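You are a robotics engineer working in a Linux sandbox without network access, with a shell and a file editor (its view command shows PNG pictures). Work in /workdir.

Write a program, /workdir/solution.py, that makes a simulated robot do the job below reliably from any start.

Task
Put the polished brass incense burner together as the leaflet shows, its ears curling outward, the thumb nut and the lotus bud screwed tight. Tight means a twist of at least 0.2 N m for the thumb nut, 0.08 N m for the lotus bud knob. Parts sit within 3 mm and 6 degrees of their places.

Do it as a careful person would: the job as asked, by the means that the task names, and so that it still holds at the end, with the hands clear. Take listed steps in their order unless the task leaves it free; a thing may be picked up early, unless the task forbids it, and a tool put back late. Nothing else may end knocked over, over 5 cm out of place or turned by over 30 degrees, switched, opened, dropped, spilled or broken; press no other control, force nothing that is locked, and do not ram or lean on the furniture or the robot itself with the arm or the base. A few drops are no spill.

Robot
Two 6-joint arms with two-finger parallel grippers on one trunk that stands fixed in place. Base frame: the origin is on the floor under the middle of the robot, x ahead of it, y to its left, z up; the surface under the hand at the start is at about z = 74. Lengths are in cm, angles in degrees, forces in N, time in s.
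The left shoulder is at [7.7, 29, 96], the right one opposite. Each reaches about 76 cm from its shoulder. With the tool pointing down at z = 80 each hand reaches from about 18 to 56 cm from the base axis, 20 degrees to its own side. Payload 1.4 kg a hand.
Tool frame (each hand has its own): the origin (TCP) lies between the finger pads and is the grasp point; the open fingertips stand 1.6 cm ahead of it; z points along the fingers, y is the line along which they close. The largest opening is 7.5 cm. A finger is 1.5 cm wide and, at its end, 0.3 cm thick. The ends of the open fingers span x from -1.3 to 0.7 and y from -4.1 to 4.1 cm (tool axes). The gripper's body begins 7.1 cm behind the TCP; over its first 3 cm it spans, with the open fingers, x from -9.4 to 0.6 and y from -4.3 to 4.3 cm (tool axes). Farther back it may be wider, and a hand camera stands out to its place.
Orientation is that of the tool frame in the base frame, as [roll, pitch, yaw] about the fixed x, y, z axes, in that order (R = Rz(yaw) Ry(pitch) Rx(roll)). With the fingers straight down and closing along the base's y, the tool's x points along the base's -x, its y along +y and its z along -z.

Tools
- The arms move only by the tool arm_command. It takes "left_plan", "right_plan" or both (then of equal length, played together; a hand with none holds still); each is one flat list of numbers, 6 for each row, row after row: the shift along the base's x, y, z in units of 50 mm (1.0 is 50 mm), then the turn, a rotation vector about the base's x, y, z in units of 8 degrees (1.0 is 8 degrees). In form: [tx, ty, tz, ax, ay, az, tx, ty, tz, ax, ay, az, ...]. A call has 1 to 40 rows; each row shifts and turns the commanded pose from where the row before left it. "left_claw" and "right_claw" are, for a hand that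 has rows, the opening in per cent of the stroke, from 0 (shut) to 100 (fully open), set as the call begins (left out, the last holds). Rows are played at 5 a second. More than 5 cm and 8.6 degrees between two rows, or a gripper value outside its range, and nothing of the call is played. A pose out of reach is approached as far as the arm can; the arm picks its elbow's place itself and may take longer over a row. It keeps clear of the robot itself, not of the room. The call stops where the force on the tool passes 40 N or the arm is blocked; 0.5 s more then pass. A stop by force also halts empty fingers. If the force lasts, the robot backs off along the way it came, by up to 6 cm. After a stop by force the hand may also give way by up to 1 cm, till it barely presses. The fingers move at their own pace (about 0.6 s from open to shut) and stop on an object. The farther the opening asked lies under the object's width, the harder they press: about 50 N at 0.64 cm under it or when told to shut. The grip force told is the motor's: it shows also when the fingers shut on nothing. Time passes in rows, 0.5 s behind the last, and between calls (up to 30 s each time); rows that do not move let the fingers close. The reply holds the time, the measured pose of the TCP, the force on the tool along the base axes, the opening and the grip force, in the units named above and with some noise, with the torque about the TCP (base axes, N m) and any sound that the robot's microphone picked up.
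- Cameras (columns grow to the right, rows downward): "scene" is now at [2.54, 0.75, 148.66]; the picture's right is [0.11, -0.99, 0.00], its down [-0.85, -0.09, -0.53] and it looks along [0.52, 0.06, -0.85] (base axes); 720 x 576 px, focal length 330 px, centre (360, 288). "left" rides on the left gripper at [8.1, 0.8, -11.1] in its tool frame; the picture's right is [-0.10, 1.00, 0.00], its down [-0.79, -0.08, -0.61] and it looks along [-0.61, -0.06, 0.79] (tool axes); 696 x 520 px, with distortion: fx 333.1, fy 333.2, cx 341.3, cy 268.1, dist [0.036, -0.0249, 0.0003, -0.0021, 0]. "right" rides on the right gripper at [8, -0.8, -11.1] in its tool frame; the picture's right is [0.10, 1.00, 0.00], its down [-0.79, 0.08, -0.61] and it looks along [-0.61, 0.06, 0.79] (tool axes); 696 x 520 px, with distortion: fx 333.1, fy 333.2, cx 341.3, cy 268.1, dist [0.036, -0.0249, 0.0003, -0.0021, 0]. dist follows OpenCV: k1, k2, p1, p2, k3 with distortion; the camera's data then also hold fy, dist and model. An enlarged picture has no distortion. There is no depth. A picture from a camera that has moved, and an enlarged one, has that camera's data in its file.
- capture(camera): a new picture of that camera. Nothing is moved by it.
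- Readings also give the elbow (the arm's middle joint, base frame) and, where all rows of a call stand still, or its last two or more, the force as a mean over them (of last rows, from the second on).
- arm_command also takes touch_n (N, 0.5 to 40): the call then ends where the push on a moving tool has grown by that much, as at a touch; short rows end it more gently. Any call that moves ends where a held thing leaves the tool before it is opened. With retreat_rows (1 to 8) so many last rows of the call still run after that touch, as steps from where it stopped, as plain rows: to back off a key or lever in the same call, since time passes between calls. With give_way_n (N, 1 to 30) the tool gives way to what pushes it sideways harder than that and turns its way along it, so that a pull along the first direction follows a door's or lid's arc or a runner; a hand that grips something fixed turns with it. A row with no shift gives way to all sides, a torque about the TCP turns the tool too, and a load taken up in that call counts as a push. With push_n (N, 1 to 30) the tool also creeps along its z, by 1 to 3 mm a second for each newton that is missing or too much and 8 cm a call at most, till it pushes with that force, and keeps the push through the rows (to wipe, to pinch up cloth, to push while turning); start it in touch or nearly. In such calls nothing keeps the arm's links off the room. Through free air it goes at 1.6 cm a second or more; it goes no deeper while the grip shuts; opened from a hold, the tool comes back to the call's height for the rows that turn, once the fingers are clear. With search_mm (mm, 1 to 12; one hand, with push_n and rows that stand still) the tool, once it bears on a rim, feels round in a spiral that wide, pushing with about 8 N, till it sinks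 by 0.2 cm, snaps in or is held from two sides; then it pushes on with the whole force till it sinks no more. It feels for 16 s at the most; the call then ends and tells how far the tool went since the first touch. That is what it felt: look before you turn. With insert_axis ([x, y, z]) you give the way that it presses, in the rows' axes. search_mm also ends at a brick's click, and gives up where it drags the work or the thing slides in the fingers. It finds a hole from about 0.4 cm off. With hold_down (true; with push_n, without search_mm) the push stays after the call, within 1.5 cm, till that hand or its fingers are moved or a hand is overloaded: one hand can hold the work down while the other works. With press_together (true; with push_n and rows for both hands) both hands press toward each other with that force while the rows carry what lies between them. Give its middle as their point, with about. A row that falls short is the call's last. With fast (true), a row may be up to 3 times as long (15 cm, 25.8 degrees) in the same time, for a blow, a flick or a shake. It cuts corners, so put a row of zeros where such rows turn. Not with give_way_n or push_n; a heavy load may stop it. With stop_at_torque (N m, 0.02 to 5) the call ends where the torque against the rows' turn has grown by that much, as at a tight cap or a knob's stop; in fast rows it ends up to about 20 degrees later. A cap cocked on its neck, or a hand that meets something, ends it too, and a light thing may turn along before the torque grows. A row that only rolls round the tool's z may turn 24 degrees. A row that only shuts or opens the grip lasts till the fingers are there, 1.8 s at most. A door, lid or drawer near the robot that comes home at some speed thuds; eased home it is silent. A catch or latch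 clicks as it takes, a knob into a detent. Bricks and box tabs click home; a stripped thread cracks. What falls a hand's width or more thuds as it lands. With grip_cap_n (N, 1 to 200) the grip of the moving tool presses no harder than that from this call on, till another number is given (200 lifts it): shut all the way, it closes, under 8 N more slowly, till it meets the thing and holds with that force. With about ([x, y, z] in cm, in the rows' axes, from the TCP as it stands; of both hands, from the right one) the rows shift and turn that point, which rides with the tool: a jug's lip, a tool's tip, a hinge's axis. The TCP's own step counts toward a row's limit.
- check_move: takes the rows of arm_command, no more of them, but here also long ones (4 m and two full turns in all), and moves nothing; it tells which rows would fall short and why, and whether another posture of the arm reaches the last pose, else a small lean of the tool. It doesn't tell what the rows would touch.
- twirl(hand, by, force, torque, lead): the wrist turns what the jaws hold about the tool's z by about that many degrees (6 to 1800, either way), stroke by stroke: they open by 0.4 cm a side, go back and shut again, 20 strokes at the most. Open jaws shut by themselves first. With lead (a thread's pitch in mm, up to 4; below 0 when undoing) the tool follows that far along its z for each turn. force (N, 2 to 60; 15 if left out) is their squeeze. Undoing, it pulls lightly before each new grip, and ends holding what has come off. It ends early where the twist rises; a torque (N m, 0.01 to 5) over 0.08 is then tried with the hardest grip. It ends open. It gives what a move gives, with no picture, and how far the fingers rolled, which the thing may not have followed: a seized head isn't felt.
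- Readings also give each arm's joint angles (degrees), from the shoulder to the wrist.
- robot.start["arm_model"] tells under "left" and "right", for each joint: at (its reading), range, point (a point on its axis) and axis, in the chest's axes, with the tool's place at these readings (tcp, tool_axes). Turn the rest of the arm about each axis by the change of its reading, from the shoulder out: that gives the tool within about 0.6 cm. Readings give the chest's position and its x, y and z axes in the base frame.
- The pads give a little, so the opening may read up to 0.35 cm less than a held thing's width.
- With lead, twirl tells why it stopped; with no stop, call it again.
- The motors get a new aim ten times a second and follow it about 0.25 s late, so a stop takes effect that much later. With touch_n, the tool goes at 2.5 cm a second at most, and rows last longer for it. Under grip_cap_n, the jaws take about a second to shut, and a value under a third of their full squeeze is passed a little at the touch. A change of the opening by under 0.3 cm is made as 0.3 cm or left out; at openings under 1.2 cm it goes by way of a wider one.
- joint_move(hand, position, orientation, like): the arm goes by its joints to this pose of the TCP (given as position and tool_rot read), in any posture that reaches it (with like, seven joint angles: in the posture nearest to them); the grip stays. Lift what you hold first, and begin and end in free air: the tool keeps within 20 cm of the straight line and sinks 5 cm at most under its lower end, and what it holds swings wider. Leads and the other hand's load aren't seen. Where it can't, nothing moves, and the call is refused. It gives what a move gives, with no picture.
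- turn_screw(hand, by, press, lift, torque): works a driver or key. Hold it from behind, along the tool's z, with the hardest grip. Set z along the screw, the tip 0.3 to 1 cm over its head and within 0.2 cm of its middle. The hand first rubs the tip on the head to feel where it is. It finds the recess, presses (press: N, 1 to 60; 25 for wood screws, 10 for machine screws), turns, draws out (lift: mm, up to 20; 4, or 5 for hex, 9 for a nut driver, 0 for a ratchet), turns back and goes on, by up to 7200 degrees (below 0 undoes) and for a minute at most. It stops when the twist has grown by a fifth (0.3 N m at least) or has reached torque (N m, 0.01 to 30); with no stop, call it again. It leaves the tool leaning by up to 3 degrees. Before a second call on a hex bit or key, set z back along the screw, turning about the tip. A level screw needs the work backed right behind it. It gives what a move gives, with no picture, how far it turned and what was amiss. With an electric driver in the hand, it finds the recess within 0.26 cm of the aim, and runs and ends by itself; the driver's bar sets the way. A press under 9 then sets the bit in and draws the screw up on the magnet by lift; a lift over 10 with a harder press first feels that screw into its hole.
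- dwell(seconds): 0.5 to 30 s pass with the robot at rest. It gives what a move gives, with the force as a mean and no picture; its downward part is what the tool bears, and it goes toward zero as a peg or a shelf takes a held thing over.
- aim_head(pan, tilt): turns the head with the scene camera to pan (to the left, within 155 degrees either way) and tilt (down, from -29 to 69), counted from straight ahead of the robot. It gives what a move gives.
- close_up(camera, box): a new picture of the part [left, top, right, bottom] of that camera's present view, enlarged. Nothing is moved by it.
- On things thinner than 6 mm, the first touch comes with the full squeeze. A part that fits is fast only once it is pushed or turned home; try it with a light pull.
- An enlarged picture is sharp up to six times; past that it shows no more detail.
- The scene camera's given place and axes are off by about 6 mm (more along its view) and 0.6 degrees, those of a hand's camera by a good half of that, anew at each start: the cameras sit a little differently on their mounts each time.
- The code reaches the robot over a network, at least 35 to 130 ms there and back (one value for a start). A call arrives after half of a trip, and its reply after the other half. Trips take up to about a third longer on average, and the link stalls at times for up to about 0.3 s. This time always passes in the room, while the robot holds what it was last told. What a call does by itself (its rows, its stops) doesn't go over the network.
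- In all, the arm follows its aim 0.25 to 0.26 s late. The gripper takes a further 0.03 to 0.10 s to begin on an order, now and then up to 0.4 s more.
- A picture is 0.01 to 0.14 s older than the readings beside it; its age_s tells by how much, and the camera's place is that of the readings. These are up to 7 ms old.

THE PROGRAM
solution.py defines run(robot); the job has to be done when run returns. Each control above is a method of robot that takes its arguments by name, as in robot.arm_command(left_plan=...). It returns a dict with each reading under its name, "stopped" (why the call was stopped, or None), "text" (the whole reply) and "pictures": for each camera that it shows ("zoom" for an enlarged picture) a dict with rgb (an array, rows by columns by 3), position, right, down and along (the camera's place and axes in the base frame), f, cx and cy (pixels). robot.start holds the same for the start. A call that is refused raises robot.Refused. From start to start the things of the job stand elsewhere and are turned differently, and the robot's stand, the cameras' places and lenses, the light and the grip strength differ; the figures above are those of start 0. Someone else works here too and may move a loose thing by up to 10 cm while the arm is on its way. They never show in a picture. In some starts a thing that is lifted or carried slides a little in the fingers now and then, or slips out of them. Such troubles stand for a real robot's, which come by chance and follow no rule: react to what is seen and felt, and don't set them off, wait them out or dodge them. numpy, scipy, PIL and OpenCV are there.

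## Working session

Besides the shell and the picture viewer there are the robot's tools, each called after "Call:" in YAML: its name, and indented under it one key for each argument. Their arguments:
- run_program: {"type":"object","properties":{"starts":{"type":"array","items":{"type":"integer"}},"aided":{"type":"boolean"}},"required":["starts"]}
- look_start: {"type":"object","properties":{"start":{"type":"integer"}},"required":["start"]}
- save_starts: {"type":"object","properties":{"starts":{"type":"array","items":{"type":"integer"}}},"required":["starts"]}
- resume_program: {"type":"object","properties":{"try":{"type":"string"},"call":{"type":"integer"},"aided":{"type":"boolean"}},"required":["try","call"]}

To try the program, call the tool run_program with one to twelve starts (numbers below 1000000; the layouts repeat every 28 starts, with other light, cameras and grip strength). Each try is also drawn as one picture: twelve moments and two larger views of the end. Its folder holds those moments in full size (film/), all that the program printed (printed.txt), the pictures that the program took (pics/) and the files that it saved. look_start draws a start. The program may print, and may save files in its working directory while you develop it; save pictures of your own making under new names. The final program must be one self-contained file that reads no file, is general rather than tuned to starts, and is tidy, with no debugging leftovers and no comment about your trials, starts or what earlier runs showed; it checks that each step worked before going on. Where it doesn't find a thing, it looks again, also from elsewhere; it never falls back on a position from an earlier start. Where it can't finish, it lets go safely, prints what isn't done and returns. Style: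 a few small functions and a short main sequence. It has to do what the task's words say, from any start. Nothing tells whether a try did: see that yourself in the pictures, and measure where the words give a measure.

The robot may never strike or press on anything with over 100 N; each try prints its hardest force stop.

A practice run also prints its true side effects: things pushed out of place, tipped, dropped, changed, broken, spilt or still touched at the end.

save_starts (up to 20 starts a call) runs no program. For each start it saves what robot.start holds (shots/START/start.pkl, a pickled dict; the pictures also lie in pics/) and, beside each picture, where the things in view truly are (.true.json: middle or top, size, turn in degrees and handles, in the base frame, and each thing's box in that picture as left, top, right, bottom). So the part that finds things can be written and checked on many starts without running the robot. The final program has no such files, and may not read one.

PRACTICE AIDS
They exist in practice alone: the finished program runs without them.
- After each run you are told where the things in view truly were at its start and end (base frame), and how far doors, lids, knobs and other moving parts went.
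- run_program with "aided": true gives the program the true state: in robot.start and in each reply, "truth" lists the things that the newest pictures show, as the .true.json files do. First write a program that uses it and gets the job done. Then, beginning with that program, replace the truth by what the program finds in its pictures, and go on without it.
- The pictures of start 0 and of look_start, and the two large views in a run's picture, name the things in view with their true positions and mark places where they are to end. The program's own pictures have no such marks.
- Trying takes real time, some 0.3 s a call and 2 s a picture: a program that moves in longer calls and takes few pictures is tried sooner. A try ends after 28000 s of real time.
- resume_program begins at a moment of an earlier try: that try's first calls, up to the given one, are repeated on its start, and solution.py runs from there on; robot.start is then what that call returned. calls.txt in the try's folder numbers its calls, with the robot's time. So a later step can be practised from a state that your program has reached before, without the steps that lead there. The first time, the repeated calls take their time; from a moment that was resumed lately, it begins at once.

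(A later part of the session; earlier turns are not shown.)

```bash
cd /workdir && cat src/d_arm.py src/d_b_sight.py
```

```text
# The arms

STIFFNESS = np.array([80, 80, 80, 10, 10, 10])  # N m a radian
PLAY = np.radians([0.3, 0.8, 0.65, 0.6, 0.5, 0.5])  # how far friction lets each joint rest from its aim
LIMITS = np.radians([[-130, -80, 12, -70, -85, -116], [130, 110, 158, 101, 85, 116]])
FADE = np.array([2.3, -2.0, 1.75, -1.5, 1.25, -1.0, 0.8, -0.55, 0.3, 0])
PALM = Mesh(*[box(10, 8.6, z, z + 1.95, -4.4) for z in (-11, -9.05)], *[box(7, 7, z, z + 3, -4.4) for z in (-20, -17, -14)],
            box(4, 4.6, -14, -9.7, 8.4), box(6, 3, -13, -10, 3.5))
CORNERS = np.array([(x, side * y, z) for side in (-1, 1) for x, y, z in ((-9.4, 4.3, -7.1), (10.4, 2.3, -9.7), (10.4, 2.3, -14),
                                                                         (-7.9, 3.5, -20), (-0.9, 3.5, -20))])
BULK = [(8.4, 0, -12, 4.5), (-4.4, 0, -9, 7), (-4.4, 0, -16, 5.5)]  # balls round the camera, the palm and the wrist
TIPS = np.array([(x, side * y, z) for side in (-1, 1) for x, y, z in ((0, 2.8, 1.5), (-9, 5, -5.7))])
PLATFORM = (16, 85.5)  # x and z of the top front edge of what the arms stand on


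class Trouble(Exception):
    """A step that didn't work."""


class Linkage:
    """An arm's geometry. Its angles (radians): heading, shoulder, elbow, wrist pitch, wrist yaw and roll."""

    def __init__(self, start, side):
        model = start["arm_model"][side]
        p, axis = np.array(model["point"]) + start["chest position"], np.array(model["axis"][6])
        hub = p[6] + axis * ((p[5] - p[6]) @ axis)
        tool = pose(np.add(model["tcp"], start["chest position"]), np.transpose(model["tool_axes"]))
        self.base, self.hub = np.r_[p[0, :2], p[1, 2]], apply(inv(tool), hub)
        self.lengths = norm(np.diff([self.base, p[1], p[3], p[4], hub], axis=0), axis=1)

    def tool(self, q):
        T = pose(self.base)
        for axis, angle, link in zip((Z, Y, Y, Y, X, Z), q, (*np.array([X, Z, Z, Z]) * self.lengths[:, None], 0 * Z, -self.hub)):
            T = T @ pose(rotation=turn(axis, np.degrees(angle))) @ pose(link)
        return T

    def facing(self, T):
        """The turn about the vertical that gives the arm its heading, for one pose or for a stack of them."""
        way = unit((T[..., :3, :3] @ self.hub + T[..., :3, 3] - self.base) * [1, 1, 0])
        return np.stack([way, way[..., [1, 0, 2]] * [-1, 1, 0], 0 * way + Z], -1)

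    def angles(self, T):
        """The angles for one pose or for a stack of them."""
        offset, upper, fore, wrist = self.lengths
        x, y, z = np.moveaxis(T[..., :3, :3] @ self.hub + T[..., :3, 3] - self.base, -1, 0)
        R = np.moveaxis(self.facing(T).swapaxes(-1, -2) @ T[..., :3, :3], (-2, -1), (0, 1))
        pitch, yaw, roll = np.arctan2(R[0, 2], R[2, 2]) % (2 * np.pi), np.arcsin(-R[1, 2].clip(-1, 1)), np.arctan2(R[1, 0], R[1, 1])
        r, z = np.hypot(x, y) - offset - wrist * np.sin(pitch), z - wrist * np.cos(pitch)
        elbow = np.arccos(np.clip((r * r + z * z - upper ** 2 - fore ** 2) / (2 * upper * fore), -1, 1))
        shoulder = np.arctan2(r, z) - np.arctan2(fore * np.sin(elbow), upper + fore * np.cos(elbow))
        return np.stack([np.arctan2(y, x), shoulder, elbow, pitch - shoulder - elbow, yaw, roll], -1)

    def forearm(self, T):
        """Points along the middle of the forearm and of the wrist."""
        q = self.angles(T)
        pitches = np.cumsum(q[1:4])
        r, z = np.cumsum(self.lengths[1:] * [np.sin(pitches), np.cos(pitches)], axis=1) + [[self.lengths[0]], [0]]
        elbow, wrist, hub = self.base + np.c_[r * np.cos(q[0]), r * np.sin(q[0]), z]
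        return np.r_[np.linspace(elbow, wrist, 7), np.linspace(wrist, hub, 3)]

    def clearance(self, tree, points, T):
        """How far points of the tool's frame, and the forearm, stay from the points in the tree, up to 4 cm."""
        return min(4, tree.query(apply(T, points), distance_upper_bound=4)[0].min(),
                   tree.query(self.forearm(T), distance_upper_bound=8)[0].min() - 4)

    def jacobian(self, q):
        T = self.tool(q)
        return np.array([difference(T, self.tool(q + 1e-4 * e)) / 1e-4 for e in np.eye(6)]).T


class Hand(Linkage):
    """An arm with its gripper and camera. Poses given to it and by it are true ones, as the cameras see them."""

    def __init__(self, robot, side):
        super().__init__(robot.start, side)
        self.robot, self.side, self.lens = robot, side, robot.start["pictures"][side]
        self.note(robot.start)
        self.mount = inv(self.read) @ View(self.lens).read
        self.aim, self.droop, self.error = self.angles(self.read), np.zeros(6), np.zeros(6)
        self.held, self.grasp, self.empty_droop = None, None, np.zeros(6)

    def note(self, reply):
        self.read = pose(reply[self.side + "_position"],
                         Rot.from_euler("xyz", reply[self.side + "_tool_rot"], degrees=True).as_matrix())
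        self.gap, self.reply = reply[self.side + "_finger_gap"], reply

    def offset(self, T, read, sign):
        """T moved by the error of the readings, which turns with the arm's heading."""
        facing, T = self.facing(read), T.copy()
        T[..., :3, 3] += facing @ self.error[:3] * sign
        T[..., :3, :3] = facing @ Rot.from_rotvec(sign * self.error[3:]).as_matrix() @ facing.swapaxes(-1, -2) @ T[..., :3, :3]
        return T

    def pose(self):
        return self.offset(self.read, self.read, 1)

    def joints(self, T):
        """The joint readings at which the tool is truly at T."""
        return self.angles(self.offset(T, self.offset(T, self.offset(T, T, -1), -1), -1))

    def ease(self, T):
        """How far the poses are from the arm's limits, from the table and from the robot's own platform; 1 is ample."""
        q = np.stack([self.angles(T), self.joints(T)])
        room = np.degrees(np.minimum(q - LIMITS[0] - np.radians([0, 0, 12, 0, 0, 0]), LIMITS[1] - q)).min((0, -1))
        x, y, z = np.moveaxis(T[..., :3, :3] @ np.r_[TIPS, CORNERS].T + T[..., :3, 3:], -2, 0)
        away = np.hypot(x - self.base[0], y - self.base[1]).min(-1)
        above = np.maximum(x - PLATFORM[0], z - PLATFORM[1]).min(-1)
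        return np.min([room / 12, z[..., len(TIPS):].min(-1) - TABLE - 0.7, (away - 12) / 4, (above - 1) / 2], axis=0)

    def effort(self, T):
        """How far the joints have to go to the poses."""
        return 0.1 * np.abs(self.joints(T) - self.aim).sum(-1)

    def cloud(self, gap):
        """Points on the gripper and on what it holds, in the tool's frame."""
        load = [apply(inv(self.grasp), self.held.shape.cloud)] if self.held else []
        return np.concatenate([Mesh(*fingers(gap)).cloud, PALM.cloud, *load])

    def bearing(self, T, point, load):
        """What the joint aims need on top to bear a load (N) that hangs at a point of the tool's frame."""
        return self.jacobian(self.joints(T)).T @ np.r_[Z, np.cross(T[:3, :3] @ point, Z)] * load / 100 / STIFFNESS

    def aim_for(self, T):
        """The joint aims that bring the tool to T under its load."""
        extra = self.bearing(T, apply(inv(self.grasp), self.held.shape.middle), self.held.weight) if self.held else 0
        return np.clip(self.joints(T) + self.droop + extra, *LIMITS)

    def shake(self, q):
        """A step of every joint through its friction, signed so that the tool stays nearly still."""
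        steps = PLAY * (np.indices([2] * 6).reshape(6, -1).T * 2 - 1)[32:]
        return steps[norm(steps @ self.jacobian(q)[:3].T, axis=1).argmin()]

    def call(self, control, **arguments):
        try:
            self.note(getattr(self.robot, control)(**arguments))
        except self.robot.Refused as refusal:
            raise Trouble(f"the {self.side} arm refused a move ({refusal})")

    def play(self, aims, gap=None, **options):
        """Plays joint aims, one a row, the fingers going to the gap. Tells whether an asked-for stop ended it."""
        if gap is not None:
            options[self.side + "_claw"] = float(np.clip(gap / 0.075, 0, 100))
        path = [self.aim]
        for q in np.clip(aims, *LIMITS):
            step = norm(difference(self.tool(path[-1]), self.tool(q)).reshape(2, 3), axis=1) / [4.5, np.radians(8.2)]
            path += list(np.linspace(path[-1], q, int(step.max() / (3 if "fast" in options else 1)) + 2)[1:])
        for first in range(1, len(path), 40):
            batch = path[first:first + 40]
            tools = [self.tool(q) for q in (self.aim, *batch)]
            rows = np.array([difference(A, B) for A, B in zip(tools, tools[1:])]) / np.repeat([5, np.radians(8)], 3)
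            self.call("arm_command", **{self.side + "_plan": rows.ravel().tolist()}, **options)
            self.aim = self.angles(self.read) if self.reply["stopped"] else batch[-1]
            dbg_reply(self)  # dbg
            if self.reply["stopped"] and "torque" not in self.reply["stopped"]:
                raise Trouble(f"the {self.side} arm was {self.reply['stopped']}")
            if self.reply["stopped"]:
                return True
        return False

    def paced(self, poses, step):
        """Joint aims along the poses that start and end gently, at most step cm apart."""
        aims = np.array([self.aim, *map(self.aim_for, poses)])
        tools = [self.tool(q) for q in aims]
        moves = np.array([difference(A, B) for A, B in zip(tools, tools[1:])])
        way = np.cumsum(np.r_[0, np.maximum(norm(moves[:, :3], axis=1) / step, np.degrees(norm(moves[:, 3:], axis=1)) / 7) + 1e-6])
        count = int(way[-1]) + 4
        speed = np.minimum(1, np.minimum(np.arange(1, count + 1), np.arange(count, 0, -1)) / 3)
        return np.array([np.interp(np.cumsum(speed) / speed.sum() * way[-1], way, q) for q in aims.T]).T

    def settle(self, aims):
        """Plays the aims and shakes the joints loose at the last."""
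        self.play([*aims, *(aims[-1] + FADE[:, None] * self.shake(aims[-1]))])

    def move(self, poses, step=2.5, gain=1.0):
        """Goes along the poses. That share of what it then misses the last by is learnt as droop."""
        self.settle(self.paced(poses, step))
        miss = np.clip(self.joints(poses[-1]), *LIMITS) - self.angles(self.read)
        if gain and np.abs(miss).max() > np.radians(6):
            dbg('held up', np.degrees(miss), np.degrees(self.aim), self.reply[self.side + '_ft_force'], self.read[:3, 3])  # dbg
            raise Trouble(f"the {self.side} arm is held up on its way")
        self.droop = np.clip(self.droop + gain * miss, -0.045, 0.045)

    def height(self, seat):
        """How far the held part is over the seat."""
        return (self.pose() @ inv(self.grasp) - seat)[2, 3]

    def line(self, T):
        start = self.pose()
        return [nudged(start, t * difference(start, T)) for t in (0.25, 0.5, 0.75, 1)]

    def reach(self, T, within=0.1, step=1.5):
        for gain in (0.8, 0.5, 0.4):
            self.move(self.line(T), step, gain)
            if norm(difference(self.pose(), T) * [1, 1, 0.5, 6, 6, 6]) < within:
                break

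    def rub(self, T, radius=0.5, press=2):
        """Presses the held part lightly down and goes round the pose in a spiral that ends in its middle."""
        ways, push = np.sqrt(np.r_[0, np.linspace(0, 1, 28), 0]), self.bearing(T, inv(self.grasp)[:3, 3], -press)
        self.settle([self.aim_for(pose(radius * way * turn(Z, 1080 * way) @ X) @ T) + push for way in ways])

    def touch_down(self, T, press=1.5):
        """Presses the fingertips lightly on the table."""
        self.settle([self.aim_for(T) + self.bearing(T, 1.5 * Z, -press)] * 2)

    def grip(self, gap, force=200):
        self.play([self.aim] * 5, gap, grip_cap_n=force)

    def holds(self, part):
        return part.thinnest - 0.45 < self.gap < part.width + 0.4 and self.reply[self.side + "_gripper_force"] > 10

    def check_grip(self, part):
        if not self.holds(part):
            self.call("dwell", seconds=1)
        if not self.holds(part):
            dbg('no grip', self.gap, self.reply[self.side + "_gripper_force"], self.reply[self.side + "_ft_force"])  # dbg
            raise Trouble(f"the {part.name} is not in the fingers")

    def take(self, part, grasp):
        self.held, self.grasp, self.empty_droop = part, grasp, self.droop.copy()

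    def unload(self):
        self.held, self.droop = None, self.empty_droop

    def picture(self, points, margin):
        """An enlarged picture that holds the points, with margin cm round them."""
        local = apply(inv(self.pose() @ self.mount), points)
        size, f = np.array(self.lens["rgb"].shape[1::-1]), self.lens["f"]
        uv = np.clip(f * local[:, :2] / np.maximum(local[:, 2:], 3) + [self.lens["cx"], self.lens["cy"]], 0, size)
        scale = f / local[:, 2].mean()
        half = size * np.clip((np.maximum(np.ptp(uv, axis=0) / 2 + margin * scale, 5.5 * scale) / size).max(), 1 / 12, 0.5)
        middle = np.clip((uv.min(0) + uv.max(0)) / 2, half, size - half)
        view = View(self.robot.close_up(camera=self.side, box=np.r_[middle - half, middle + half].astype(int).tolist())["pictures"]["zoom"])
        view.T = self.pose() @ self.mount
        view.fingers = Rider(view, Mesh(*fingers(self.gap)), self.pose())
        view.gap = self.gap  # dbg
        return view

    def learn(self, view):
        """Takes the error of the readings from a view whose true pose has been found."""
        self.error = (difference(self.read, view.fingers.T).reshape(2, 3) @ self.facing(self.read)).ravel()

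    def calibrate(self):
        """Finds where the camera sits on the gripper, from its picture of the open fingers."""
        view = self.picture(apply(self.pose(), [(0, -3, -1), (0, 3, 1)]), 2.5)
        body = Body(view.fingers.mesh)
        body.T = likeliest(view, body, [pose(d * view.T[:3, 2]) @ self.pose() for d in np.arange(-1, 1.1, 0.25)], (), 1.2)[0]
        if fit([view], [body], {body: doubt(0.3, 0.3, 0.3, 0.3)}, (), (8, 5, 3)).share > 0.6:
            self.mount = inv(body.T) @ view.T
        dbg('calibrate', self.side, (inv(self.pose()) @ body.T)[:3, 3])  # dbg


# Seeing from the hands

LEEWAY = doubt(1, 1, 3, 3)  # of a hand view's pose


def shifted(view, bodies, others, starts, radius):
    """The view's poses, each shifted to where the bodies' edges match best, the likeliest first."""
    view.T, tries = starts[len(starts) // 2], []
    edges = outline(view, bodies, others)
    for view.T in starts:
        score, shift = best_shift(view, bodies[0], edges, radius)
        tries.append((score, pose(-shift) @ view.T))
    return [T for _, T in sorted(tries, key=lambda t: -t[0])]


def register(view, bodies, others, radius, side=None, load=None):
    """Finds a hand view's true pose from bodies whose places are known, and from its hand's load as a side view shows it."""
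    start, others, steps = view.T, [view.fingers, *others], np.linspace(-1, 1, 7) * radius
    carried = [Body(load.mesh, load.T)] if load else []

    def guesses():
        turns = [about(bodies[0].middle(), turn(Z, 2.5 * a) @ turn(start[:3, 0], 1.2 * b)) for a in steps for b in steps[::3]]
        starts = [T @ pose(0.65 * d * start[:3, 2]) @ start for T in turns for d in steps]
        yield from shifted(view, bodies, [load] * len(carried) + others, starts, radius)[:4]
        if load:
            ray = unit(carried[0].middle() - side.T[:3, 3])
            _, shift = best_shift(side, carried[0], outline(side, carried, bodies), radius)
            yield from shifted(view, bodies, [load, *others], [pose(shift + 0.6 * d * ray) @ start for d in steps], 0.1 * radius)[:2]

    best_fit(*(([view, side], [load, *bodies]) if load else ([view], bodies)), view, guesses(), LEEWAY, others, (20, 12, 6, 3))


def see_loose(view, part, others, radius):
    """Finds a hand view's true pose from a part on the table, and how that part lies: it may be propped on something."""
    camera, start, middle, tries = view.T, part.T, part.middle(), []

    def guesses():
        turns = Rot.from_rotvec(np.radians(list(product(range(-40, 41, 16), range(-40, 41, 16), (-14, 0, 14))))).as_matrix()
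        yield from likeliest(view, part, [about(middle, R) @ start for R in turns], [view.fingers], radius)[:8]

    for tipped in (False, True):
        if tipped:
            view.T, part.T = camera, start
            best_fit([view], [part], part, guesses(), doubt(1, 1, 10, 10), [view.fingers, *others], (20, 12, 6, 3))
            part.T = pose(middle - part.middle()) @ part.T
        register(view, [part], others, radius)
        if part.symmetry is BOTH and settable(part, part.T):
            part.T = likeliest(view, part, spun(part.T, within(85)), [view.fingers], 0.1)[0]
        loose = {view: doubt(1, 1, 2, 2), part: doubt(0.2, 0.2, 5 if part.base else 0.2, 5)}
        match = fit([view], [part], loose, [view.fingers, *others], (10, 6, 4, 2.5))
        if not tipped or is_brass(view, brass(view), part):
            tries.append((match, view.T, part.T))
        if match.share > 0.72 or part.mesh is not part.shape or not part.base:
            break
    match, view.T, part.T = max(tries, key=lambda t: t[0].support)
    return match


def see_held(view, part):
    """Finds how the part lies in the fingers, which it may have slid or swung in."""
    pads, start = view.fingers.T @ pose(PAD * Z), part.T

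    def guesses():
        swings = [pads @ pose(rotation=turn(Y, angle)) @ inv(pads) @ start for angle in range(-24, 25, 8)]
        yield from likeliest(view, part, [raised(T, -drop) for T in swings for drop in (0, 0.7, 1.4)], [view.fingers], 1)[:3]

    best_fit([view], [part], part, guesses(), doubt(0.3, 0.3, 4, 4), [view.fingers], (14, 8, 4))
    return Rider(view, part.mesh, part.T)


def locate(own, side, part, burner, held, radius):
    """Finds the true poses of a part at the burner and of the views of both hands. The burner's first body stays where it is."""
    register(side, burner, [own.fingers, part], max(radius, 2.5))
    if held:
        load = see_held(own, part)
        register(own, burner, [], radius, side, load)
        part.T = load.T
    else:
        register(own, [*burner, part], [], radius)
    loose = {own: LEEWAY, side: LEEWAY, part: doubt(0.3, 0.3, 3, 3), **{body: doubt(0.1, 0.1, 0.5, 2) for body in burner[1:]}}
    return fit([own, side], [part, *burner], loose, [own.fingers, side.fingers], (14, 8, 4, 2.5))
```

```bash
cd /workdir && cat src/e_plan.py src/g_run.py src/x_dbg.py
```

```text
# Planning grasps

STROKE = 190  # degrees that a part is screwed at one grip
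PITCH, THREAD = 0.1, 0.7  # of both threads: a turn, and how high a part sits on its stud before it takes
FLAT = 1.2  # a thing that lies lower than this is taken with the fingertips on the table
ASIDE = 6  # how far to one side a hand looks from, if it would see only the edge of a thing
Plan = namedtuple("Plan", "merit effort regrips hand start take grasp goal")


def opening(part):
    return part.width + 2.2


def handiness(hand, part, poses, grasps, back, up, slack=0, tree=None):
    """How easily the hand holds the part at each pose (rows) by each grasp (columns), and draws back or goes up from there
    by so much. 1 is ample, below 0 it can't. The fingers may reach below the part by the slack. With a tree of obstacles,
    their rough distance from the gripper counts too."""
    heights = poses[:, 2, :3] @ part.mesh.cloud.T + poses[:, 2, 3:]
    foot = heights.min(1) - slack - 0.25 * (np.ptp(heights, axis=1) < FLAT)
    corners = np.concatenate(fingers(opening(part))).reshape(-1, 3)
    lowest = np.array([(poses[:, 2, :3] @ apply(grasp, corners).T).min(1) + poses[:, 2, 3] for grasp in grasps])
    merit = np.where(poses[:, 2, :3] @ grasps[:, :3, 2].T > 0, -1, np.minimum(1.2, 4 * (lowest - foot).T))
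    for away in (lambda T: T, lambda T: backed(T, back), lambda T: raised(T, up))[:2 + (up > 0)]:
        for i, j in np.array_split(np.argwhere(merit > 0).T, 1 + merit.size // 300000, axis=1):
            tools = away(poses[i] @ grasps[j])
            merit[i, j] = np.minimum(merit[i, j], hand.ease(tools))
            for *centre, radius in BULK * (tree is not None):
                merit[i, j] = np.minimum(merit[i, j], tree.query(tools[:, :3] @ [*centre, 1], distance_upper_bound=9)[0] - radius)
    return merit


def seat_handiness(hand, part, seats):
    """The same at the seats. There the wrist keeps to its own side, away from the other hand, and a part that is
    screwed is held from straight above, at the start of a stroke."""
    tools = seats[:, None] @ part.grasps
    inward = -np.sign(hand.base[1]) * (tools[..., 1, :3] @ hand.hub + tools[..., 1, 3] - seats[:, None, 1, 3])
    merit = np.minimum(handiness(hand, part, seats, part.grasps, 3, part.entry + 2), (8 - inward) / 3)
    merit[:, part.for_seat:] = -1
    if part.twist:
        roll = hand.joints(tools.reshape(-1, 4, 4))[:, 5].reshape(merit.shape)
        merit[(part.grasps[:, 2, 2] > -0.999) | (np.abs(np.degrees(roll) + STROKE / 2) > 8)] = -1
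    return merit


def roomiest(hand, tree, points, tools, merit, effort, ample):
    """Of the tool poses, the best in merit less effort, once the clearance there and on the way in counts too.
    Gives (merit, effort, index)."""
    best = (-1, 9, 0)
    for i in np.argsort(effort - merit):
        if merit[i] > max(0, best[0] - best[1] + effort[i]):
            room = min(hand.clearance(tree, points, backed(tools[i], back)) - margin for back, margin in ((0, 0.3), (5.5, 1.2))) / ample
            best = max(best, (min(merit[i], room), effort[i], i), key=lambda b: b[0] - b[1])
    return best


def best_grasp(hand, part, tree, goals, worth, regrips):
    """The hand's best plan to take the part to one of the goals, given their worth for each grasp."""
    starts = np.array(spun(part.T, part.symmetry))
    skew = norm(part.takes[:, :3, 1] - part.grasps[:, :3, 1], axis=1)
    plain = 1.2 / (1 + 4 * skew) - swings(part.takes, part.grasps) * (2 if part.T[2, 2] > 0.7 else 0.3)
    first = np.minimum(handiness(hand, part, starts, part.takes, 5.5, 0), plain)
    wide, narrow = hand.cloud(opening(part)), hand.cloud(part.width + 0.8)
    points, ample = (wide, 2.3) if regrips else (narrow[narrow[:, 2] < -0.5], 0.6)
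    best, bound = Plan(-1, 0, regrips, hand, None, None, None, None), np.minimum(first.max(0), worth.max(0))
    leaning, way = 0.2 * (part.grasps[:, 2, 2] + 1), 0.008 * (regrips > 0) * norm(goals[:, :3, 3] - part.middle(), axis=1)
    for j in np.argsort(leaning - bound)[:300]:
        if bound[j] > max(0, best.merit - best.effort + leaning[j]):
            picks, ends = starts @ part.takes[j], goals @ part.grasps[j]
            a = roomiest(hand, tree, wide, picks, first[:, j], hand.effort(picks), 1.0)
            b = roomiest(hand, tree, points, ends, worth[:, j], way + 0.05 * np.abs(hand.joints(ends)[:, 4:]).sum(1), ample)
            plan = Plan(min(a[0], b[0]), a[1] + b[1] + leaning[j], regrips, hand, starts[a[2]], part.takes[j], part.grasps[j], goals[b[2]])
            if plan.merit > 0 and (best.grasp is None or plan.merit - plan.effort > best.merit - best.effort):
                best = plan
    return best


def edge_on(plan, part):
    """Whether the fingers close on the faces of a flat part, of which their camera then sees only the edge."""
    return part.thinnest < part.width and abs(plan.take[1, 1]) > 0.8


def vantage(plan, part, tree):
    """The tool's pose for the look before the take."""
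    hand, T = plan.hand, backed(plan.start @ plan.take, 5.5)
    poses = [T @ pose(side * ASIDE * edge_on(plan, part) * Y) for side in (-1, 1)]
    return max(poses, key=lambda T: min(hand.ease(T), hand.clearance(tree, hand.cloud(hand.gap), T) / 2))


def settled(part, T):
    """The pose that the part comes to rest in when it is let go on the table at T."""
    rests = [R for mesh, rotation, _ in part.rests if mesh is part.shape for R in resting(mesh, rotation, range(0, 360, 5))]
    rest = min(rests, key=lambda R: norm((R - T)[:3, :3]) + 0.7 * apply(R, part.shape.cloud)[:, 2].max())
    return pose([*apply(T, part.shape.middle)[:2], TABLE]) @ rest


def spread(poses, part, tree, spots):
    """The poses, which are given round the origin, moved to each spot of the table that has room for the part."""
    moved = [pose(spot) @ np.array(poses) for spot in spots if tree.query(spot)[0] > 5 + part.shape.size / 2]
    return np.reshape(moved, (-1, *np.shape(poses)[1:]))


def lay_downs(part, rotations, tree, spots):
    """Poses on bare table in which the part can be set down, turned in one of those ways, and the poses it then rests in."""
    poses = [T for rotation in rotations for T in resting(part.shape, rotation, range(0, 360, 20))]
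    pairs = np.reshape([(T, raised(settled(part, T), -TABLE)) for T in poses], (-1, 2, 4, 4))
    return spread(pairs, part, tree, spots).swapaxes(0, 1)


def nearest_lay_down(hand, tree, spots):
    """The nearest pose on bare table in which the hand can set down what it holds, if need be just as it holds it."""
    part = hand.held
    for rotations, slack in product((part.lays, [(hand.pose() @ inv(hand.grasp))[:3, :3]]), (0, 1)):
        places = raised(lay_downs(part, rotations, tree, spots)[0], slack)
        merit = handiness(hand, part, places, hand.grasp[None], 5.5, 0, slack)[:, 0]
        merit, _, best = roomiest(hand, tree, hand.cloud(opening(part)), places @ hand.grasp, merit, hand.effort(places @ hand.grasp), 2.3)
        if merit > 0.2:
            return raised(places[best], -slack)
    raise Trouble(f"there is no room to set the {part.name} down")


def swing_path(hand, grasp, tree, spots):
    """Tool poses that stand the held ear on its foot, on bare table, and lean it over till it has swung into the grasp."""
    tips = apply(hand.grasp, 1.3 * Z)
    stood, leant, last = (pose(rotation=turn(X, tilt * np.sign(hand.grasp[1, 2])) @ HANGING) @ pose(0.45 * X) for tilt in (0, 30, 45))
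    path = np.array([stood @ hand.grasp, pose(apply(leant, tips) - apply(stood, tips)) @ stood @ hand.grasp, last @ grasp])
    paths = spread([T @ path for T in spun(pose(), ROUND)], hand.held, tree, spots)
    merit = np.min([np.minimum(1, hand.ease(paths[:, k])) for k in range(3)], axis=0)
    merit, _, best = roomiest(hand, tree, hand.cloud(hand.gap), paths[:, 1], merit, hand.effort(paths[:, 0]), 3)
    if merit < 0.1:
        raise Trouble(f"there is no room to swing the {hand.held.name} round")
    return paths[best]


def settable(part, poses):
    """Whether the part can go to its seat from each of the poses: a slot's direction shows only from above."""
    return (poses[..., 2, 2] > 0.8) | (part.symmetry is not BOTH)


def best_plan(part, hands, free, tree, seats, spots, most):
    """The next grasp for one of the free hands. It takes the part to a seat or, where that is too awkward, to a place
    on the table from which either hand gets it there with the fewest new grips; with no more than most, if it can."""
    worth = {hand: seat_handiness(hand, part, seats) for hand in hands}
    plans = [best_grasp(hand, part, tree, seats, worth[hand] * settable(part, part.T), 0) for hand in free]
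    places, rests = lay_downs(part, part.lays, tree, spots)
    if max(plan.merit for plan in plans) < 0.45 and len(places):
        holds = {hand: handiness(hand, part, places, part.grasps, 5.5, 0, 0.8 * (part.thinnest < part.width)) for hand in hands}
        takes = {hand: handiness(hand, part, rests, part.takes, 5.5, 0, tree=tree) for hand in hands}
        for regrips in (1, 2, 3):
            value = np.max([np.minimum(takes[hand], worth[hand].max(0)).max(1) for hand in hands], axis=0)
            value *= settable(part, rests) | (regrips > 1)
            worth = {hand: np.minimum(holds[hand], value[:, None]) for hand in hands}
            plans += [best_grasp(hand, part, tree, places, worth[hand], regrips) for hand in free]
            if max(plan.merit for plan in plans) > 0.6:
                break
    plan = max(plans, key=lambda p: min(p.merit, 0.7) - 0.25 * (p.regrips + (p.regrips > most)) - 0.3 * p.effort - 9 * (p.grasp is None))
    dbg('plan', part.name, [round(float(p.merit), 2) for p in plans], plan.hand.side, plan.regrips, *([] if plan.grasp is None else [np.degrees(plan.hand.joints(T @ plan.grasp)).round().astype(int) for T in (plan.start, plan.goal)] + [plan.goal[:3, 3].round(), plan.goal[:3, 2].round(1)]))  # dbg
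    if plan.grasp is None:
        raise Trouble(f"the {part.name} can't be reached")
    return plan


def build(job, part):
    """Puts one part in its place, with a fresh look and a new try after each step that fails. Tells whether it worked."""
    for attempt in range(8):
        try:
            if attempt:
                for hand in job.hands:
                    job.let_go(hand)
                job.survey(elsewhere=attempt % 3 == 2)
            if part is job.plinth:
                job.bring_plinth()
            elif job.placed:
                job.resume(part)
            else:
                job.install(part)
            job.built.append(part)
            checkpoint(job, part.name.replace(' ', '_'))  # dbg
            return True
        except Trouble as trouble:
            print(f"Trying again: {trouble}.")
            dbg('TROUBLE', trouble)  # dbg
    return False


def clear_hands(job):
    for hand in job.hands:
        for step in (job.let_go, job.park):
            try:
                step(hand)
            except Trouble as trouble:
                print(f"While drawing back, {trouble}.")


def run(robot):
    job = Job(robot)
    job.survey()
    for hand in job.hands:
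        hand.calibrate()
    checkpoint(job, 'survey')  # dbg
    for part in job.parts:
        if not build(job, part):
            break
    clear_hands(job)
    undone = [part.name for part in job.parts if part not in job.built]
    print("Not in place: " + ", ".join(undone) + "." if undone else "The incense burner is put together.")


import time as _time, pickle as _pickle
np.set_printoptions(suppress=True, linewidth=220, precision=2)
_N = [0]; _LOG = open('log.txt', 'w'); _T0 = _time.time(); _CALLS = [0]
def dd(A, B):
    d = difference(A, B); return np.r_[d[:3], np.degrees(d[3:])]
def dbg(*a, level=1):
    print(f'[{_CALLS[0]} {_time.time()-_T0:.0f}s]', *a, file=_LOG, flush=True) if level == 1 else print('      .', *a, file=_LOG, flush=True)
def dbg_reply(hand):
    r = hand.reply
    odd = [k for k in r if not k.startswith(('left', 'right', 'chest', 'head')) and k not in ('stopped', 'text', 'time_s', 'truth', 'pictures')]
    if odd or r['stopped']: dbg('REPLY', r['stopped'], [(k, r[k]) for k in odd])
def dbg_view(tag, views, bodies, others=()):
    ims = []
    for view in views:
        im = view.rgb.astype(np.uint8); o = [*bodies, *others] + ([view.fingers] if hasattr(view, 'fingers') else [])
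        for b in bodies:
            P, D = visible(view, b, o, 400)
            if len(P) < 1: continue
            for p, _, oo, ss in zip(*nearest_edges(view, b, P, D, 2.5)):
                cv2.circle(im, tuple(np.round(p * 16).astype(int).tolist()), 14, (0, 255, 255) if abs(oo) < 1.5 and ss > .3 else (255, 0, 255), -1, cv2.LINE_AA, 4)
        ims.append(im[::-1, ::-1] if hasattr(view, 'fingers') else im)
    _N[0] += 1; name = f"d{_N[0]:03d}_{tag.replace(' ', '_')}"
    h = min(len(i) for i in ims); cv2.imwrite(name + '.jpg', np.hstack([i[:h] for i in ims])[..., ::-1], [1, 88])
    _pickle.dump(dict(call=_CALLS[0], views=[(v.T, v.read, v.f, v.centre, v.call, (v.fingers.T, v.gap) if hasattr(v, 'fingers') else None) for v in views], bodies=[(getattr(b, 'name', None) or _NAMES.get(len(b.mesh.faces), ''), b.T) for b in bodies]), open(name + '.pkl', 'wb'))
class _Counted:
    def __init__(s, r): s._r = r
    def __getattr__(s, k):
        f = getattr(s._r, k)
        if k in ('start', 'Refused'): return f
        def g(**a):
            _CALLS[0] += 1; return f(**a)
        return g
_vi = View.__init__
def _view_init(s, p): _vi(s, p); s.call = _CALLS[0]
View.__init__ = _view_init
def checkpoint(job, name):
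    st = dict(call=_CALLS[0], built=[p.name for p in job.built], parts=[(p.T, [r[0] for r in p.rests].index(p.mesh) if p.mesh is not p.shape else -1) for p in job.parts], holders=[b.T for b in job.holders], spots=job.spots,
              hands=[{k: (v.name if isinstance(v, Part) else v) for k, v in h.__dict__.items() if k not in ('robot', 'reply', 'lens')} for h in job.hands],
              lens=[{k: (v if k != 'rgb' else v.shape) for k, v in h.lens.items()} for h in job.hands])
    _pickle.dump(st, open(f'ck_{name}.pkl', 'wb')); dbg('CHECKPOINT', name, 'call', _CALLS[0])
def restore(robot, st):
    job = Job.__new__(Job); job.robot, job.parts = robot, burner(); by = {p.name: p for p in job.parts}; job.plinth = job.parts[0]; job.placed = None; _CALLS[0] = st['call']
    for p, (T, h) in zip(job.parts, st['parts']):
        p.T = T; p.mesh = p.shape if h < 0 else p.rests[h][0]
    job.built = [by[n] for n in st['built']]; job.holders = [Body(Mesh(HOLDER), T) for T in st['holders']]; job.spots = st['spots']; job.hands = []
    for d, lens in zip(st['hands'], st['lens']):
        h = Hand.__new__(Hand); h.__dict__.update(d); h.robot = robot; h.lens = {**lens, 'rgb': np.zeros(lens['rgb'])}; h.held = by.get(h.held); job.hands.append(h)
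    return job
_NAMES = {len(p.shape.faces): p.name for p in burner()}
def dbg_truth(job, part):
    if 'truth' not in job.robot.start: return ''
    t = job.robot.capture(camera='right')['truth']; f = lambda n: min([x for x in t if n in x['name']], key=lambda x: norm(x['centre'] - part.middle()), default=None)
    return [x and (x['centre'], x['tilt'], x['yaw']) for x in (f(part.name.split()[-1]), f(part.base.name))]
```

```bash
cd /workdir && cat src/f_job.py
```

```text
# The job

WORK = pose([28.3, -8.5, TABLE], turn(Z, 116))  # the plinth's pose at which the hands reach every seat
TRIES = [np.r_[shift * turn(Z, way) @ X, 0, 0, np.radians(yaw)]  # steps from a seat at which a part is let down in turn
         for shift, way, yaw in ((0, 0, 0), (0.04, 0, 0), (0.16, 116, 4), (0.16, 296, -4), (0.16, 26, -4), (0.16, 206, 4))]


def aimed(place, yaw, lean=0):
    """The tool pointing down at a place, leaning forward along the yaw."""
    return pose(place, turn(Z, yaw) @ turn(Y, -lean) @ DOWN)


def levelled(T, height):
    return pose([*T[:2, 3], height], turn(Z, np.degrees(np.arctan2(T[1, 0], T[0, 0]))))


class Job:
    def __init__(self, robot):
        self.robot, self.parts = robot, burner()
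        self.hands = [Hand(robot, side) for side in ("left", "right")]
        self.plinth, self.built, self.holders, self.spots = self.parts[0], [], [], []
        self.placed = None  # once the part in work has been let go on the burner: the hand, and the seat on the part's base

    def other(self, hand):
        return self.hands[hand is self.hands[0]]

    def around(self, *but):
        return [body for body in self.parts + self.holders if body.T is not None and body not in but]

    def obstacles(self, but, *points):
        return cKDTree(np.concatenate([np.zeros((1, 3)), *points, *[body.cloud() for body in self.around(but)]]))

    def on_burner(self, T):
        return bool(self.built) and T is not None and norm((T - self.plinth.T)[:2, 3]) < 9 and T[2, 3] > TABLE + 1.5

    def seats(self, part):
        """The poses that the part may end in."""
        if part is self.plinth:
            return np.array([WORK])
        taken = [p.T[:3, 3] for p in self.built if p.shape.size == part.shape.size]
        seats = [T @ part.seat for T in spun(part.base.T, ROUND if part.symmetry is ROUND else BOTH)]
        return np.array([T for T in seats if all(norm(T[:3, 3] - p) > 3 for p in taken)])

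    def plan(self, part, free, regrips=3):
        return best_plan(part, self.hands, free, self.obstacles(part), self.seats(part), self.spots, regrips)

    # Moving through the air

    def travel(self, hand, goal):
        """Goes to the goal by the joints, in an arch high enough to clear what stands on the table."""
        other = self.other(hand)
        tree, points = self.obstacles(hand.held, apply(other.pose(), other.cloud(other.gap))), hand.cloud(hand.gap)
        t = np.linspace(0, 1, 21)
        share = np.clip(1.3 * t - 0.15, 0, 1)[:, None]
        level = [hand.tool(q) for q in (1 - share) * hand.angles(hand.pose()) + share * hand.angles(goal)]
        enough = min(2.5, *[0.8 * hand.clearance(tree, points, T) for T in (level[0], goal)])
        paths = []
        for height in (0, 3, 6, 9, 12, 16):
            arch = [raised(T, height * min(1, 5 * s, 5 - 5 * s)) for T, s in zip(level, t)]
            arch = [hand.tool(np.clip(hand.angles(T), *LIMITS)) for T in arch[1:-1]] + [goal]
            room = min(min(hand.clearance(tree, points, T), apply(T, points)[:, 2].min() - TABLE - 0.5) for T in arch[1:-2])
            paths.append((min(enough, room) - height / 1000, arch))
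        dbg('travel', hand.side, goal[:3, 3], np.degrees(hand.joints(goal)).round(), [round(float(p[0]), 1) for p in paths], level=2)  # dbg
        hand.move(max(paths, key=lambda path: path[0])[1], 2.5 if hand.held else 4)

    def park(self, hand, elsewhere=False):
        """Takes the hand out of the head's sight of the table."""
        side = np.sign(hand.base[1])
        T = aimed([16, 56 * side, 102], 68 * side) if elsewhere else aimed([26, 44 * side, 98], 30 * side)
        if norm(difference(hand.pose(), T)[:3]) > 6:
            self.travel(hand, T)

    def lookout(self, hand, lean=45):
        """The hand's pose beside the burner in which its camera looks across at it."""
        side, middle = np.sign(hand.base[1]), (self.plinth.T if self.built else WORK)[:3, 3]
        poses = [about(middle, turn(Z, -side * swing)) @ aimed(middle + [4, 22 * side, 21], -93 * side, lean) for swing in within(30)]
        return poses[np.argmax(np.minimum(hand.ease(np.array(poses)), 0.7) - np.abs(within(30)) / 100)]

    def watch(self, hand, lean=45):
        T = self.lookout(hand, lean)
        if norm(difference(hand.pose(), T) * [1, 1, 1, 10, 10, 10]) > 4.5:
            self.travel(hand, T)
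            hand.grip(7.5)

    # Seeing

    def find_burner(self, view, mask):
        """Finds the burner, as far as it is built, and moves what is on it along."""
        parts = self.built + [part for part in self.parts if part not in self.built and self.placed and self.on_burner(part.T)]
        local = [inv(self.plinth.T) @ part.T for part in parts]
        whole = Mesh(*[apply(T, stack) for T, part in zip(local, self.built) for stack in part.shape.stacks])
        _, found = find(view, mask, Body(whole, self.plinth.T), [(whole, UP, ROUND)])
        if found is not None:
            found = min(spun(levelled(found, TABLE), BOTH), key=lambda T: norm(difference(T, self.plinth.T)))
            dbg('burner', dd(self.plinth.T, found))  # dbg
            for T, part in zip(local, parts):
                part.T = found @ T
        for part in parts:
            mask[silhouette(view, part, 0.5)] = 0

    def survey(self, elsewhere=False):
        """Finds the burner and the loose parts from the head."""
        for hand in self.hands:
            self.park(hand, elsewhere)
        view = head_view(self.robot)
        mask, self.spots = brass(view), bare_spots(view)
        if self.built:
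            self.find_burner(view, mask)
        for holder in self.holders:
            _, holder.T = match(view, mask, holder.mesh, likeliest(view, holder, [holder.T], (), 2.5)[0])
        loose = [part for part in self.parts if part not in self.built]
        for part in sorted(loose, key=lambda p: (-max(p.shape.breadth, 3), p is loose[0])):
            mesh, T = find(view, mask, part, part.rests, part.props)
            if T is not None or not self.on_burner(part.T):
                part.mesh, part.T = mesh, T
        dbg_view('survey', [view], self.around())  # dbg
        dbg('survey', len(self.spots), [(p.name[:6], None if p.T is None else p.middle().round().tolist() + [round(float(p.T[2, 2]), 2)]) for p in self.parts if p not in self.built])  # dbg

    def search(self, part):
        """Looks with each hand's camera for a part that the head doesn't see."""
        for hand in self.hands:
            if part.T is None:
                self.park(self.other(hand))
                self.watch(hand, 20)
                view = hand.picture(apply(WORK, [(0, 0, 0), (-3, -6, 0)]), 15)
                if self.built:
                    register(view, self.built, [], 3)
                mask = brass(view)
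                for body in self.around():
                    mask[silhouette(view, body, 0.6)] = 0
                part.mesh, part.T = find(view, mask, part, part.rests, part.props)
                dbg_view('search', [view], self.around())  # dbg
        if part.T is None:
            raise Trouble(f"the {part.name} is not in sight")

    def look(self, hand, part, radius=3.5):
        """Finds a standing part, and with it the hand's own true pose, in the hand's picture."""
        view = hand.picture(part.cloud(), radius)
        others = [body for body in self.around(part) if norm(body.middle() - part.middle()) < 14]
        shown = see_loose(view, part, others, radius).share
        dbg_view('look ' + part.name, [view], [part], others)  # dbg
        dbg('look', part.name, round(shown, 2), 'jump', dd(hand.pose(), view.fingers.T), 'part', part.middle(), part.T[:3, 2], dbg_truth(self, part))  # dbg
        if shown < 0.56:
            raise Trouble(f"the {part.name} is not where it was")
        hand.learn(view)

    def observe(self, hand, part, radius):
        """Finds the part, held over the burner or standing on it, in the pictures of both hands."""
        helper, before = self.other(hand), hand.pose()
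        if hand.held:
            hand.check_grip(part)
            part.T = before @ inv(hand.grasp)
        points = np.concatenate([part.cloud(), part.base.cloud()])
        own = hand.picture(points, radius)
        side = helper.picture(points if part.symmetry is ROUND else np.concatenate([points, self.plinth.cloud()]), radius)
        built = sorted(self.built, key=lambda body: body is not part.base)
        burner = [Body(body.mesh, body.T) for body in built]
        seen = Body(part.mesh, part.T)
        match = locate(own, side, seen, burner, bool(hand.held), radius)
        seen.name = part.name  # dbg
        dbg_view('observe ' + part.name, [own, side], [seen, *burner], [own.fingers])  # dbg
        dbg('observe', match.of_views, match.of_bodies[:2], 'jump', dd(before, own.fingers.T), 'slid', dd(inv(hand.grasp), inv(own.fingers.T) @ seen.T) if hand.held else '')  # dbg
        if match.of_views.min() < 0.52 or match.of_bodies[0] < 0.4:
            raise Trouble(f"the {part.name} is not seen where it should be")
        for body, fitted in zip([part, *built], [seen, *burner]):
            body.T = fitted.T
        hand.learn(own)
        helper.learn(side)
        if hand.held:
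            hand.grasp = inv(part.T) @ hand.pose()

    # Taking and setting down

    def pick(self, part, regrips=3):
        """Grips the part with the hand that is better placed. Gives the plan."""
        self.search(part)
        plan = self.plan(part, self.hands, regrips)
        hand = plan.hand
        self.park(self.other(hand))
        hand.grip(opening(part))
        for _ in range(4):
            self.travel(hand, vantage(plan, part, self.obstacles(part)))
            self.look(hand, part)
            plan = self.plan(part, [hand], regrips)
            off = difference(hand.pose(), backed(plan.start @ plan.take, 5.5))
            if norm(off[:3]) < 2.5 + ASIDE * edge_on(plan, part) and norm(off[3:]) < 0.25:
                break
        else:
            raise Trouble(f"the hand doesn't come to rest over the {part.name}")
        part.T = plan.start
        hand.reach(backed(part.T @ plan.take, 5.5 if edge_on(plan, part) else 2.5), 0.4)
        if not edge_on(plan, part):
            self.look(hand, part, 1.2)
        flat = np.ptp(part.cloud()[:, 2]) < FLAT
        hand.reach(raised(part.T @ plan.take, 0.25 * flat), 0.2)
        if flat:
            hand.touch_down(part.T @ plan.take)
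        hand.grip(0)
        dbg('grip', part.name, hand.gap, hand.reply[hand.side + '_gripper_force'], dd(part.T @ plan.take, hand.pose()))  # dbg
        hand.check_grip(part)
        if part.mesh is not part.shape:
            self.holders.append(Body(Mesh(HOLDER), part.T))
        part.mesh = part.shape
        hand.take(part, plan.take if swings(plan.take, plan.grasp) else plan.grasp)
        return plan

    def lift(self, hand, height):
        hand.move(hand.line(raised(hand.pose(), height)), 1)
        dbg('lift', hand.gap, np.degrees(hand.droop - hand.empty_droop))  # dbg
        hand.check_grip(hand.held)

    def release(self, hand):
        """Lets go of a part that has come to rest, and draws back."""
        part, T = hand.held, hand.pose()
        part.T = T @ inv(hand.grasp)
        hand.unload()
        hand.move([T], gain=0)
        hand.grip(part.width + 1.2)
        hand.move(hand.line(backed(hand.pose(), 5.5)), 1.5)

    def sink(self, hand, seat, depth):
        """Lets the held part straight down till it is depth cm over the seat, or till it catches. Gives its height."""
        above, step = hand.height(seat), np.clip(hand.held.entry / 3, 0.6, 1.2) if depth >= 0 else 1.2
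        while True:
            goal = max(above - step, depth - 0.4)
            hand.move(hand.line(raised(seat, goal) @ hand.grasp), 0.25, gain=0)
            above = hand.height(seat)
            dbg('   sink', round(goal, 2), dd(seat, hand.pose() @ inv(hand.grasp)), hand.gap)  # dbg
            if above < depth + 0.1 or above > goal + 0.55 * step:
                return above

    def swing(self, hand, grasp):
        """Swings the held ear round between the fingers into the grasp."""
        first, *path = swing_path(hand, grasp, self.obstacles(hand.held), self.spots)
        self.travel(hand, raised(first, 3))
        self.sink(hand, first @ inv(hand.grasp), -3)
        table = (hand.pose() - first)[2, 3]
        hand.move([raised(first, table)], gain=0)
        hand.grip(0, 8)
        hand.move([raised(T, table - 0.2) for T in path], 0.5, gain=0)
        hand.grip(0)
        dbg('swing', table, dd(raised(path[-1], table), hand.pose()), hand.gap)  # dbg
        hand.grasp = grasp
        self.lift(hand, 4)

    def put_down(self, hand, goal):
        """Sets the held part down on the table."""
        part = hand.held
        self.park(self.other(hand))
        self.travel(hand, raised(goal @ hand.grasp, 3))
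        self.sink(hand, goal, -3)
        self.release(hand)
        part.T = settled(part, part.T)
        self.look(hand, part, 2.5)

    def let_go(self, hand):
        """Leaves the hand empty and drawn back. What it still holds is set down on the table first."""
        part = hand.held
        if part and hand.holds(part) and part.lays:
            self.lift(hand, 2 + part.entry * self.on_burner(hand.pose() @ inv(hand.grasp)))
            self.put_down(hand, nearest_lay_down(hand, self.obstacles(part), self.spots))
        elif part and hand.holds(part):
            self.release(hand)
        elif part or hand.gap < 7:
            if part:
                hand.unload()
            hand.grip(min(7.5, hand.gap + 1.5))
            hand.move(hand.line(backed(hand.pose(), 3)), 1.5, gain=0)

    def fetch(self, part):
        """Gets the part into a hand in a grasp that suits its seat, setting it down and gripping anew on the way if need be."""
        regrips = 3
        for _ in range(6):
            plan = self.pick(part, regrips)
            self.lift(plan.hand, 4 + part.entry * self.on_burner(part.T))
            if swings(plan.take, plan.grasp):
                self.swing(plan.hand, plan.grasp)
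            if plan.regrips == 0:
                return plan
            self.put_down(plan.hand, plan.goal)
            regrips = plan.regrips - 1
        raise Trouble(f"no grip on the {part.name} suits its seat")

    # Building

    def plinth_miss(self):
        """How far the plinth is from its working place, 10 degrees counting as 1.5 cm."""
        self.search(self.plinth)
        self.plinth.T = min(spun(levelled(self.plinth.T, TABLE), BOTH), key=lambda T: norm(difference(T, WORK)))
        return norm(difference(self.plinth.T, WORK) * [1, 1, 0, 0, 0, 9])

    def drag(self, hand, goal):
        """Takes the tool to the goal, aiming beyond it by as much as its load holds it back."""
        lag = np.zeros(3)
        for _ in range(3):
            hand.move(hand.line(pose(lag) @ goal), 1.2, gain=0)
            lag = np.clip(lag + 0.7 * (goal - hand.pose())[:3, 3] * [1, 1, 0], -3, 3)
        dbg('drag', dd(goal, hand.pose()), lag)  # dbg

    def bring_plinth(self):
        """Slides the plinth to where both hands reach over it, bearing most of its weight."""
        for allowed in (1.5, 2.2, 2.8):
            if self.plinth_miss() < allowed:
                return
            hand, start = self.pick(self.plinth).hand, self.plinth.T
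            for T in (pose([WORK[0, 3], *start[1:3, 3]], start[:3, :3]), WORK):
                self.drag(hand, T @ hand.grasp)
            self.release(hand)
            self.survey()
        if self.plinth_miss() > 3:
            raise Trouble("the plinth doesn't get to where the hands reach over it")

    def align(self, hand, seat):
        """Brings the held part just over its seat."""
        part = hand.held
        goal = raised(seat, part.entry + 0.7)
        for _ in range(4):
            hand.reach(goal @ hand.grasp, 0.15)
            self.observe(hand, part, 1.2)
            miss = difference(part.T, goal)
            dbg('   miss', miss[:3], np.degrees(miss[3:]))  # dbg
            if norm(miss[:3]) < 0.4 and norm(miss[3:]) < 0.04:
                return
        raise Trouble(f"the {part.name} doesn't stay over its place")

    def feel_in(self, hand, seat):
        """Lets the held part down into its seat, or onto the start of its thread. Where it catches, it is rubbed round
        lightly, then lifted a little and tried beside."""
        part, depth, above = hand.held, THREAD * (hand.held.twist > 0), hand.held.entry - 0.15
        for T in (nudged(seat, step) for step in TRIES):
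            hand.reach(raised(T, above + 0.35) @ hand.grasp, 0.1)
            above = self.sink(hand, T, depth)
            if above > depth + 0.12:
                hand.rub(raised(T, above) @ hand.grasp)
                dbg('   rub', dd(seat, hand.pose() @ inv(hand.grasp)))  # dbg
                self.sink(hand, T, depth)
            self.observe(hand, part, 0.8)
            dbg('   seated', dd(seat, part.T), dbg_truth(self, part))  # dbg
            above = hand.height(seat)
            if norm((part.T - seat)[:2, 3]) > 0.6:
                break
            if above < depth + min(0.35, (part.entry - depth) / 2):
                return
        raise Trouble(f"the {part.name} doesn't go in")

    def sweep(self, hand, part, seat):
        """Turns the hand over the seat to learn what keeps it on the thread's axis through a stroke.
        Gives the joint aims for an angle of the stroke, a height over the seat and a push."""
        stations, extra = (STROKE, STROKE / 2, 0), []
        for angle in stations:
            T = raised(spun(seat, [-angle])[0], part.entry + 1.5)
            hand.move([T @ hand.grasp])
            self.observe(hand, part, 1.5)
            extra.append(hand.aim_for(T @ hand.grasp) - hand.angles(T @ hand.grasp))
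        grasp, extra = hand.grasp, np.polyfit(stations, extra, 2)

        def aim(angle, height, press=0):
            T = raised(spun(seat, [-angle])[0], height) @ grasp
            return hand.angles(T) + np.polyval(extra, angle) + hand.bearing(T, apply(inv(grasp), 0 * Z), -press)
        return aim

    def stroke(self, hand, part, aim, height, degrees, twist):
        """Grips, presses and turns. Gives how far it turned before the twist stopped it."""
        press = part.press if height < THREAD / 2 else LIGHT
        hand.play([aim(0, height)] * 4, gap=0)
        hand.check_grip(part)
        hand.play([aim(0, height, share * press) for share in (0.4, 0.8, 1)])
        angles = np.linspace(0, degrees, int(degrees / 7.2) + 1)
        if hand.play([aim(angle, height, press) for angle in angles], stop_at_torque=twist):
            degrees = min(degrees - 1, degrees - np.degrees(aim(degrees, height) - hand.aim)[5])
        dbg('   stroke', round(height, 2), round(degrees), hand.reply[hand.side + '_ft_force'], hand.reply[hand.side + '_torque'], hand.gap, dbg_truth(self, part))  # dbg
        hand.play([aim(degrees, height)] * 2)
        return degrees

    def swing_back(self, hand, part, aim, height, degrees):
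        """Lets go after a stroke and turns back, over the part."""
        hand.play([aim(degrees, height + up) for up in (0, 0, 0, 0.9, 1.8)], gap=part.width + 1.2)
        hand.play([aim(angle, height + 1.8) for angle in np.linspace(degrees, 0, int(abs(degrees) / 18) + 2)], fast=True)

    def screw(self, hand, part, seat, aim):
        """Turns the part down its thread till its twist stops two strokes running, then gives it a firm last turn."""
        stops, height = 0, max(0, (part.T - seat)[2, 3])
        for count in range(1, 25):
            if not hand.holds(part):
                hand.settle([aim(0, height + up) for up in (1.8, 1.2, 0.6, 0)])
            degrees = self.stroke(hand, part, aim, height, *((45, 1.5 * part.twist) if stops == 2 else (STROKE, part.twist)))
            self.swing_back(hand, part, aim, height, degrees)
            height = max(0, height - PITCH * degrees / 360)
            part.T = raised(seat, height)
            if stops == 2:
                return hand.move(hand.line(backed(hand.pose(), 3.5)), 1.5)
            stops = stops + 1 if degrees < (60 if stops else STROKE) else 0
            if count % 7 == 0:
                self.observe(hand, part, 1)
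                height = max(0, (part.T - seat)[2, 3])
                dbg('   height', dd(seat, part.T))  # dbg
                if height > THREAD - 0.15:
                    raise Trouble(f"the {part.name} doesn't go down its thread")
        raise Trouble(f"the {part.name} doesn't get tight")

    def confirm(self, hand, part, seat):
        """Checks that the part, let go, sits in its seat."""
        self.observe(hand, part, 1.5)
        miss, self.placed = difference(seat, part.T), None
        dbg('   confirm', dd(seat, part.T), dbg_truth(self, part))  # dbg
        if norm(miss[:2]) > 0.6 or miss[2] > 0.3 or norm(miss[3:5]) > 0.12:
            raise Trouble(f"the {part.name} doesn't sit in its place")
        part.T = levelled(part.T, part.T[2, 3])

    def approach(self, hand, part, seat):
        self.travel(hand, raised(seat, part.entry + 2.5) @ hand.grasp)
        self.watch(self.other(hand))
        self.observe(hand, part, 4)

    def insert(self, hand, part, seat):
        """Puts the held part in its seat, or on the start of its thread. Gives the aims for its strokes."""
        for tries_left in (2, 1, 0):
            try:
                self.approach(hand, part, seat)
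                aim = self.sweep(hand, part, seat) if part.twist else None
                self.align(hand, seat)
                self.feel_in(hand, seat)
                return aim
            except Trouble as trouble:
                dbg('AGAIN', trouble)  # dbg
                if not (tries_left and hand.holds(part)):
                    raise trouble
                self.lift(hand, max(1, part.entry + 2 - hand.height(seat)))

    def install(self, part):
        plan = self.fetch(part)
        hand, seat = plan.hand, plan.goal
        aim = self.insert(hand, part, seat)
        self.placed = hand, inv(part.base.T) @ seat
        if part.twist:
            hand.unload()
            self.screw(hand, part, seat, aim)
        else:
            self.release(hand)
        self.confirm(hand, part, seat)

    def resume(self, part):
        """Goes on with a part that has been let go on the burner. If one like it lies on the table, that is taken next."""
        placed = hand, _ = self.placed
        seat = part.base.T @ placed[1]
        if not self.on_burner(part.T):
            self.placed, part.mesh, part.T = None, part.shape, seat
        hand.grip(opening(part))
        self.approach(hand, part, seat)
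        if part.twist and norm((part.T - seat)[:3, 3]) < THREAD + 0.1:
            self.placed = placed
            self.screw(hand, part, seat, self.sweep(hand, part, seat))
        self.confirm(hand, part, seat)
```

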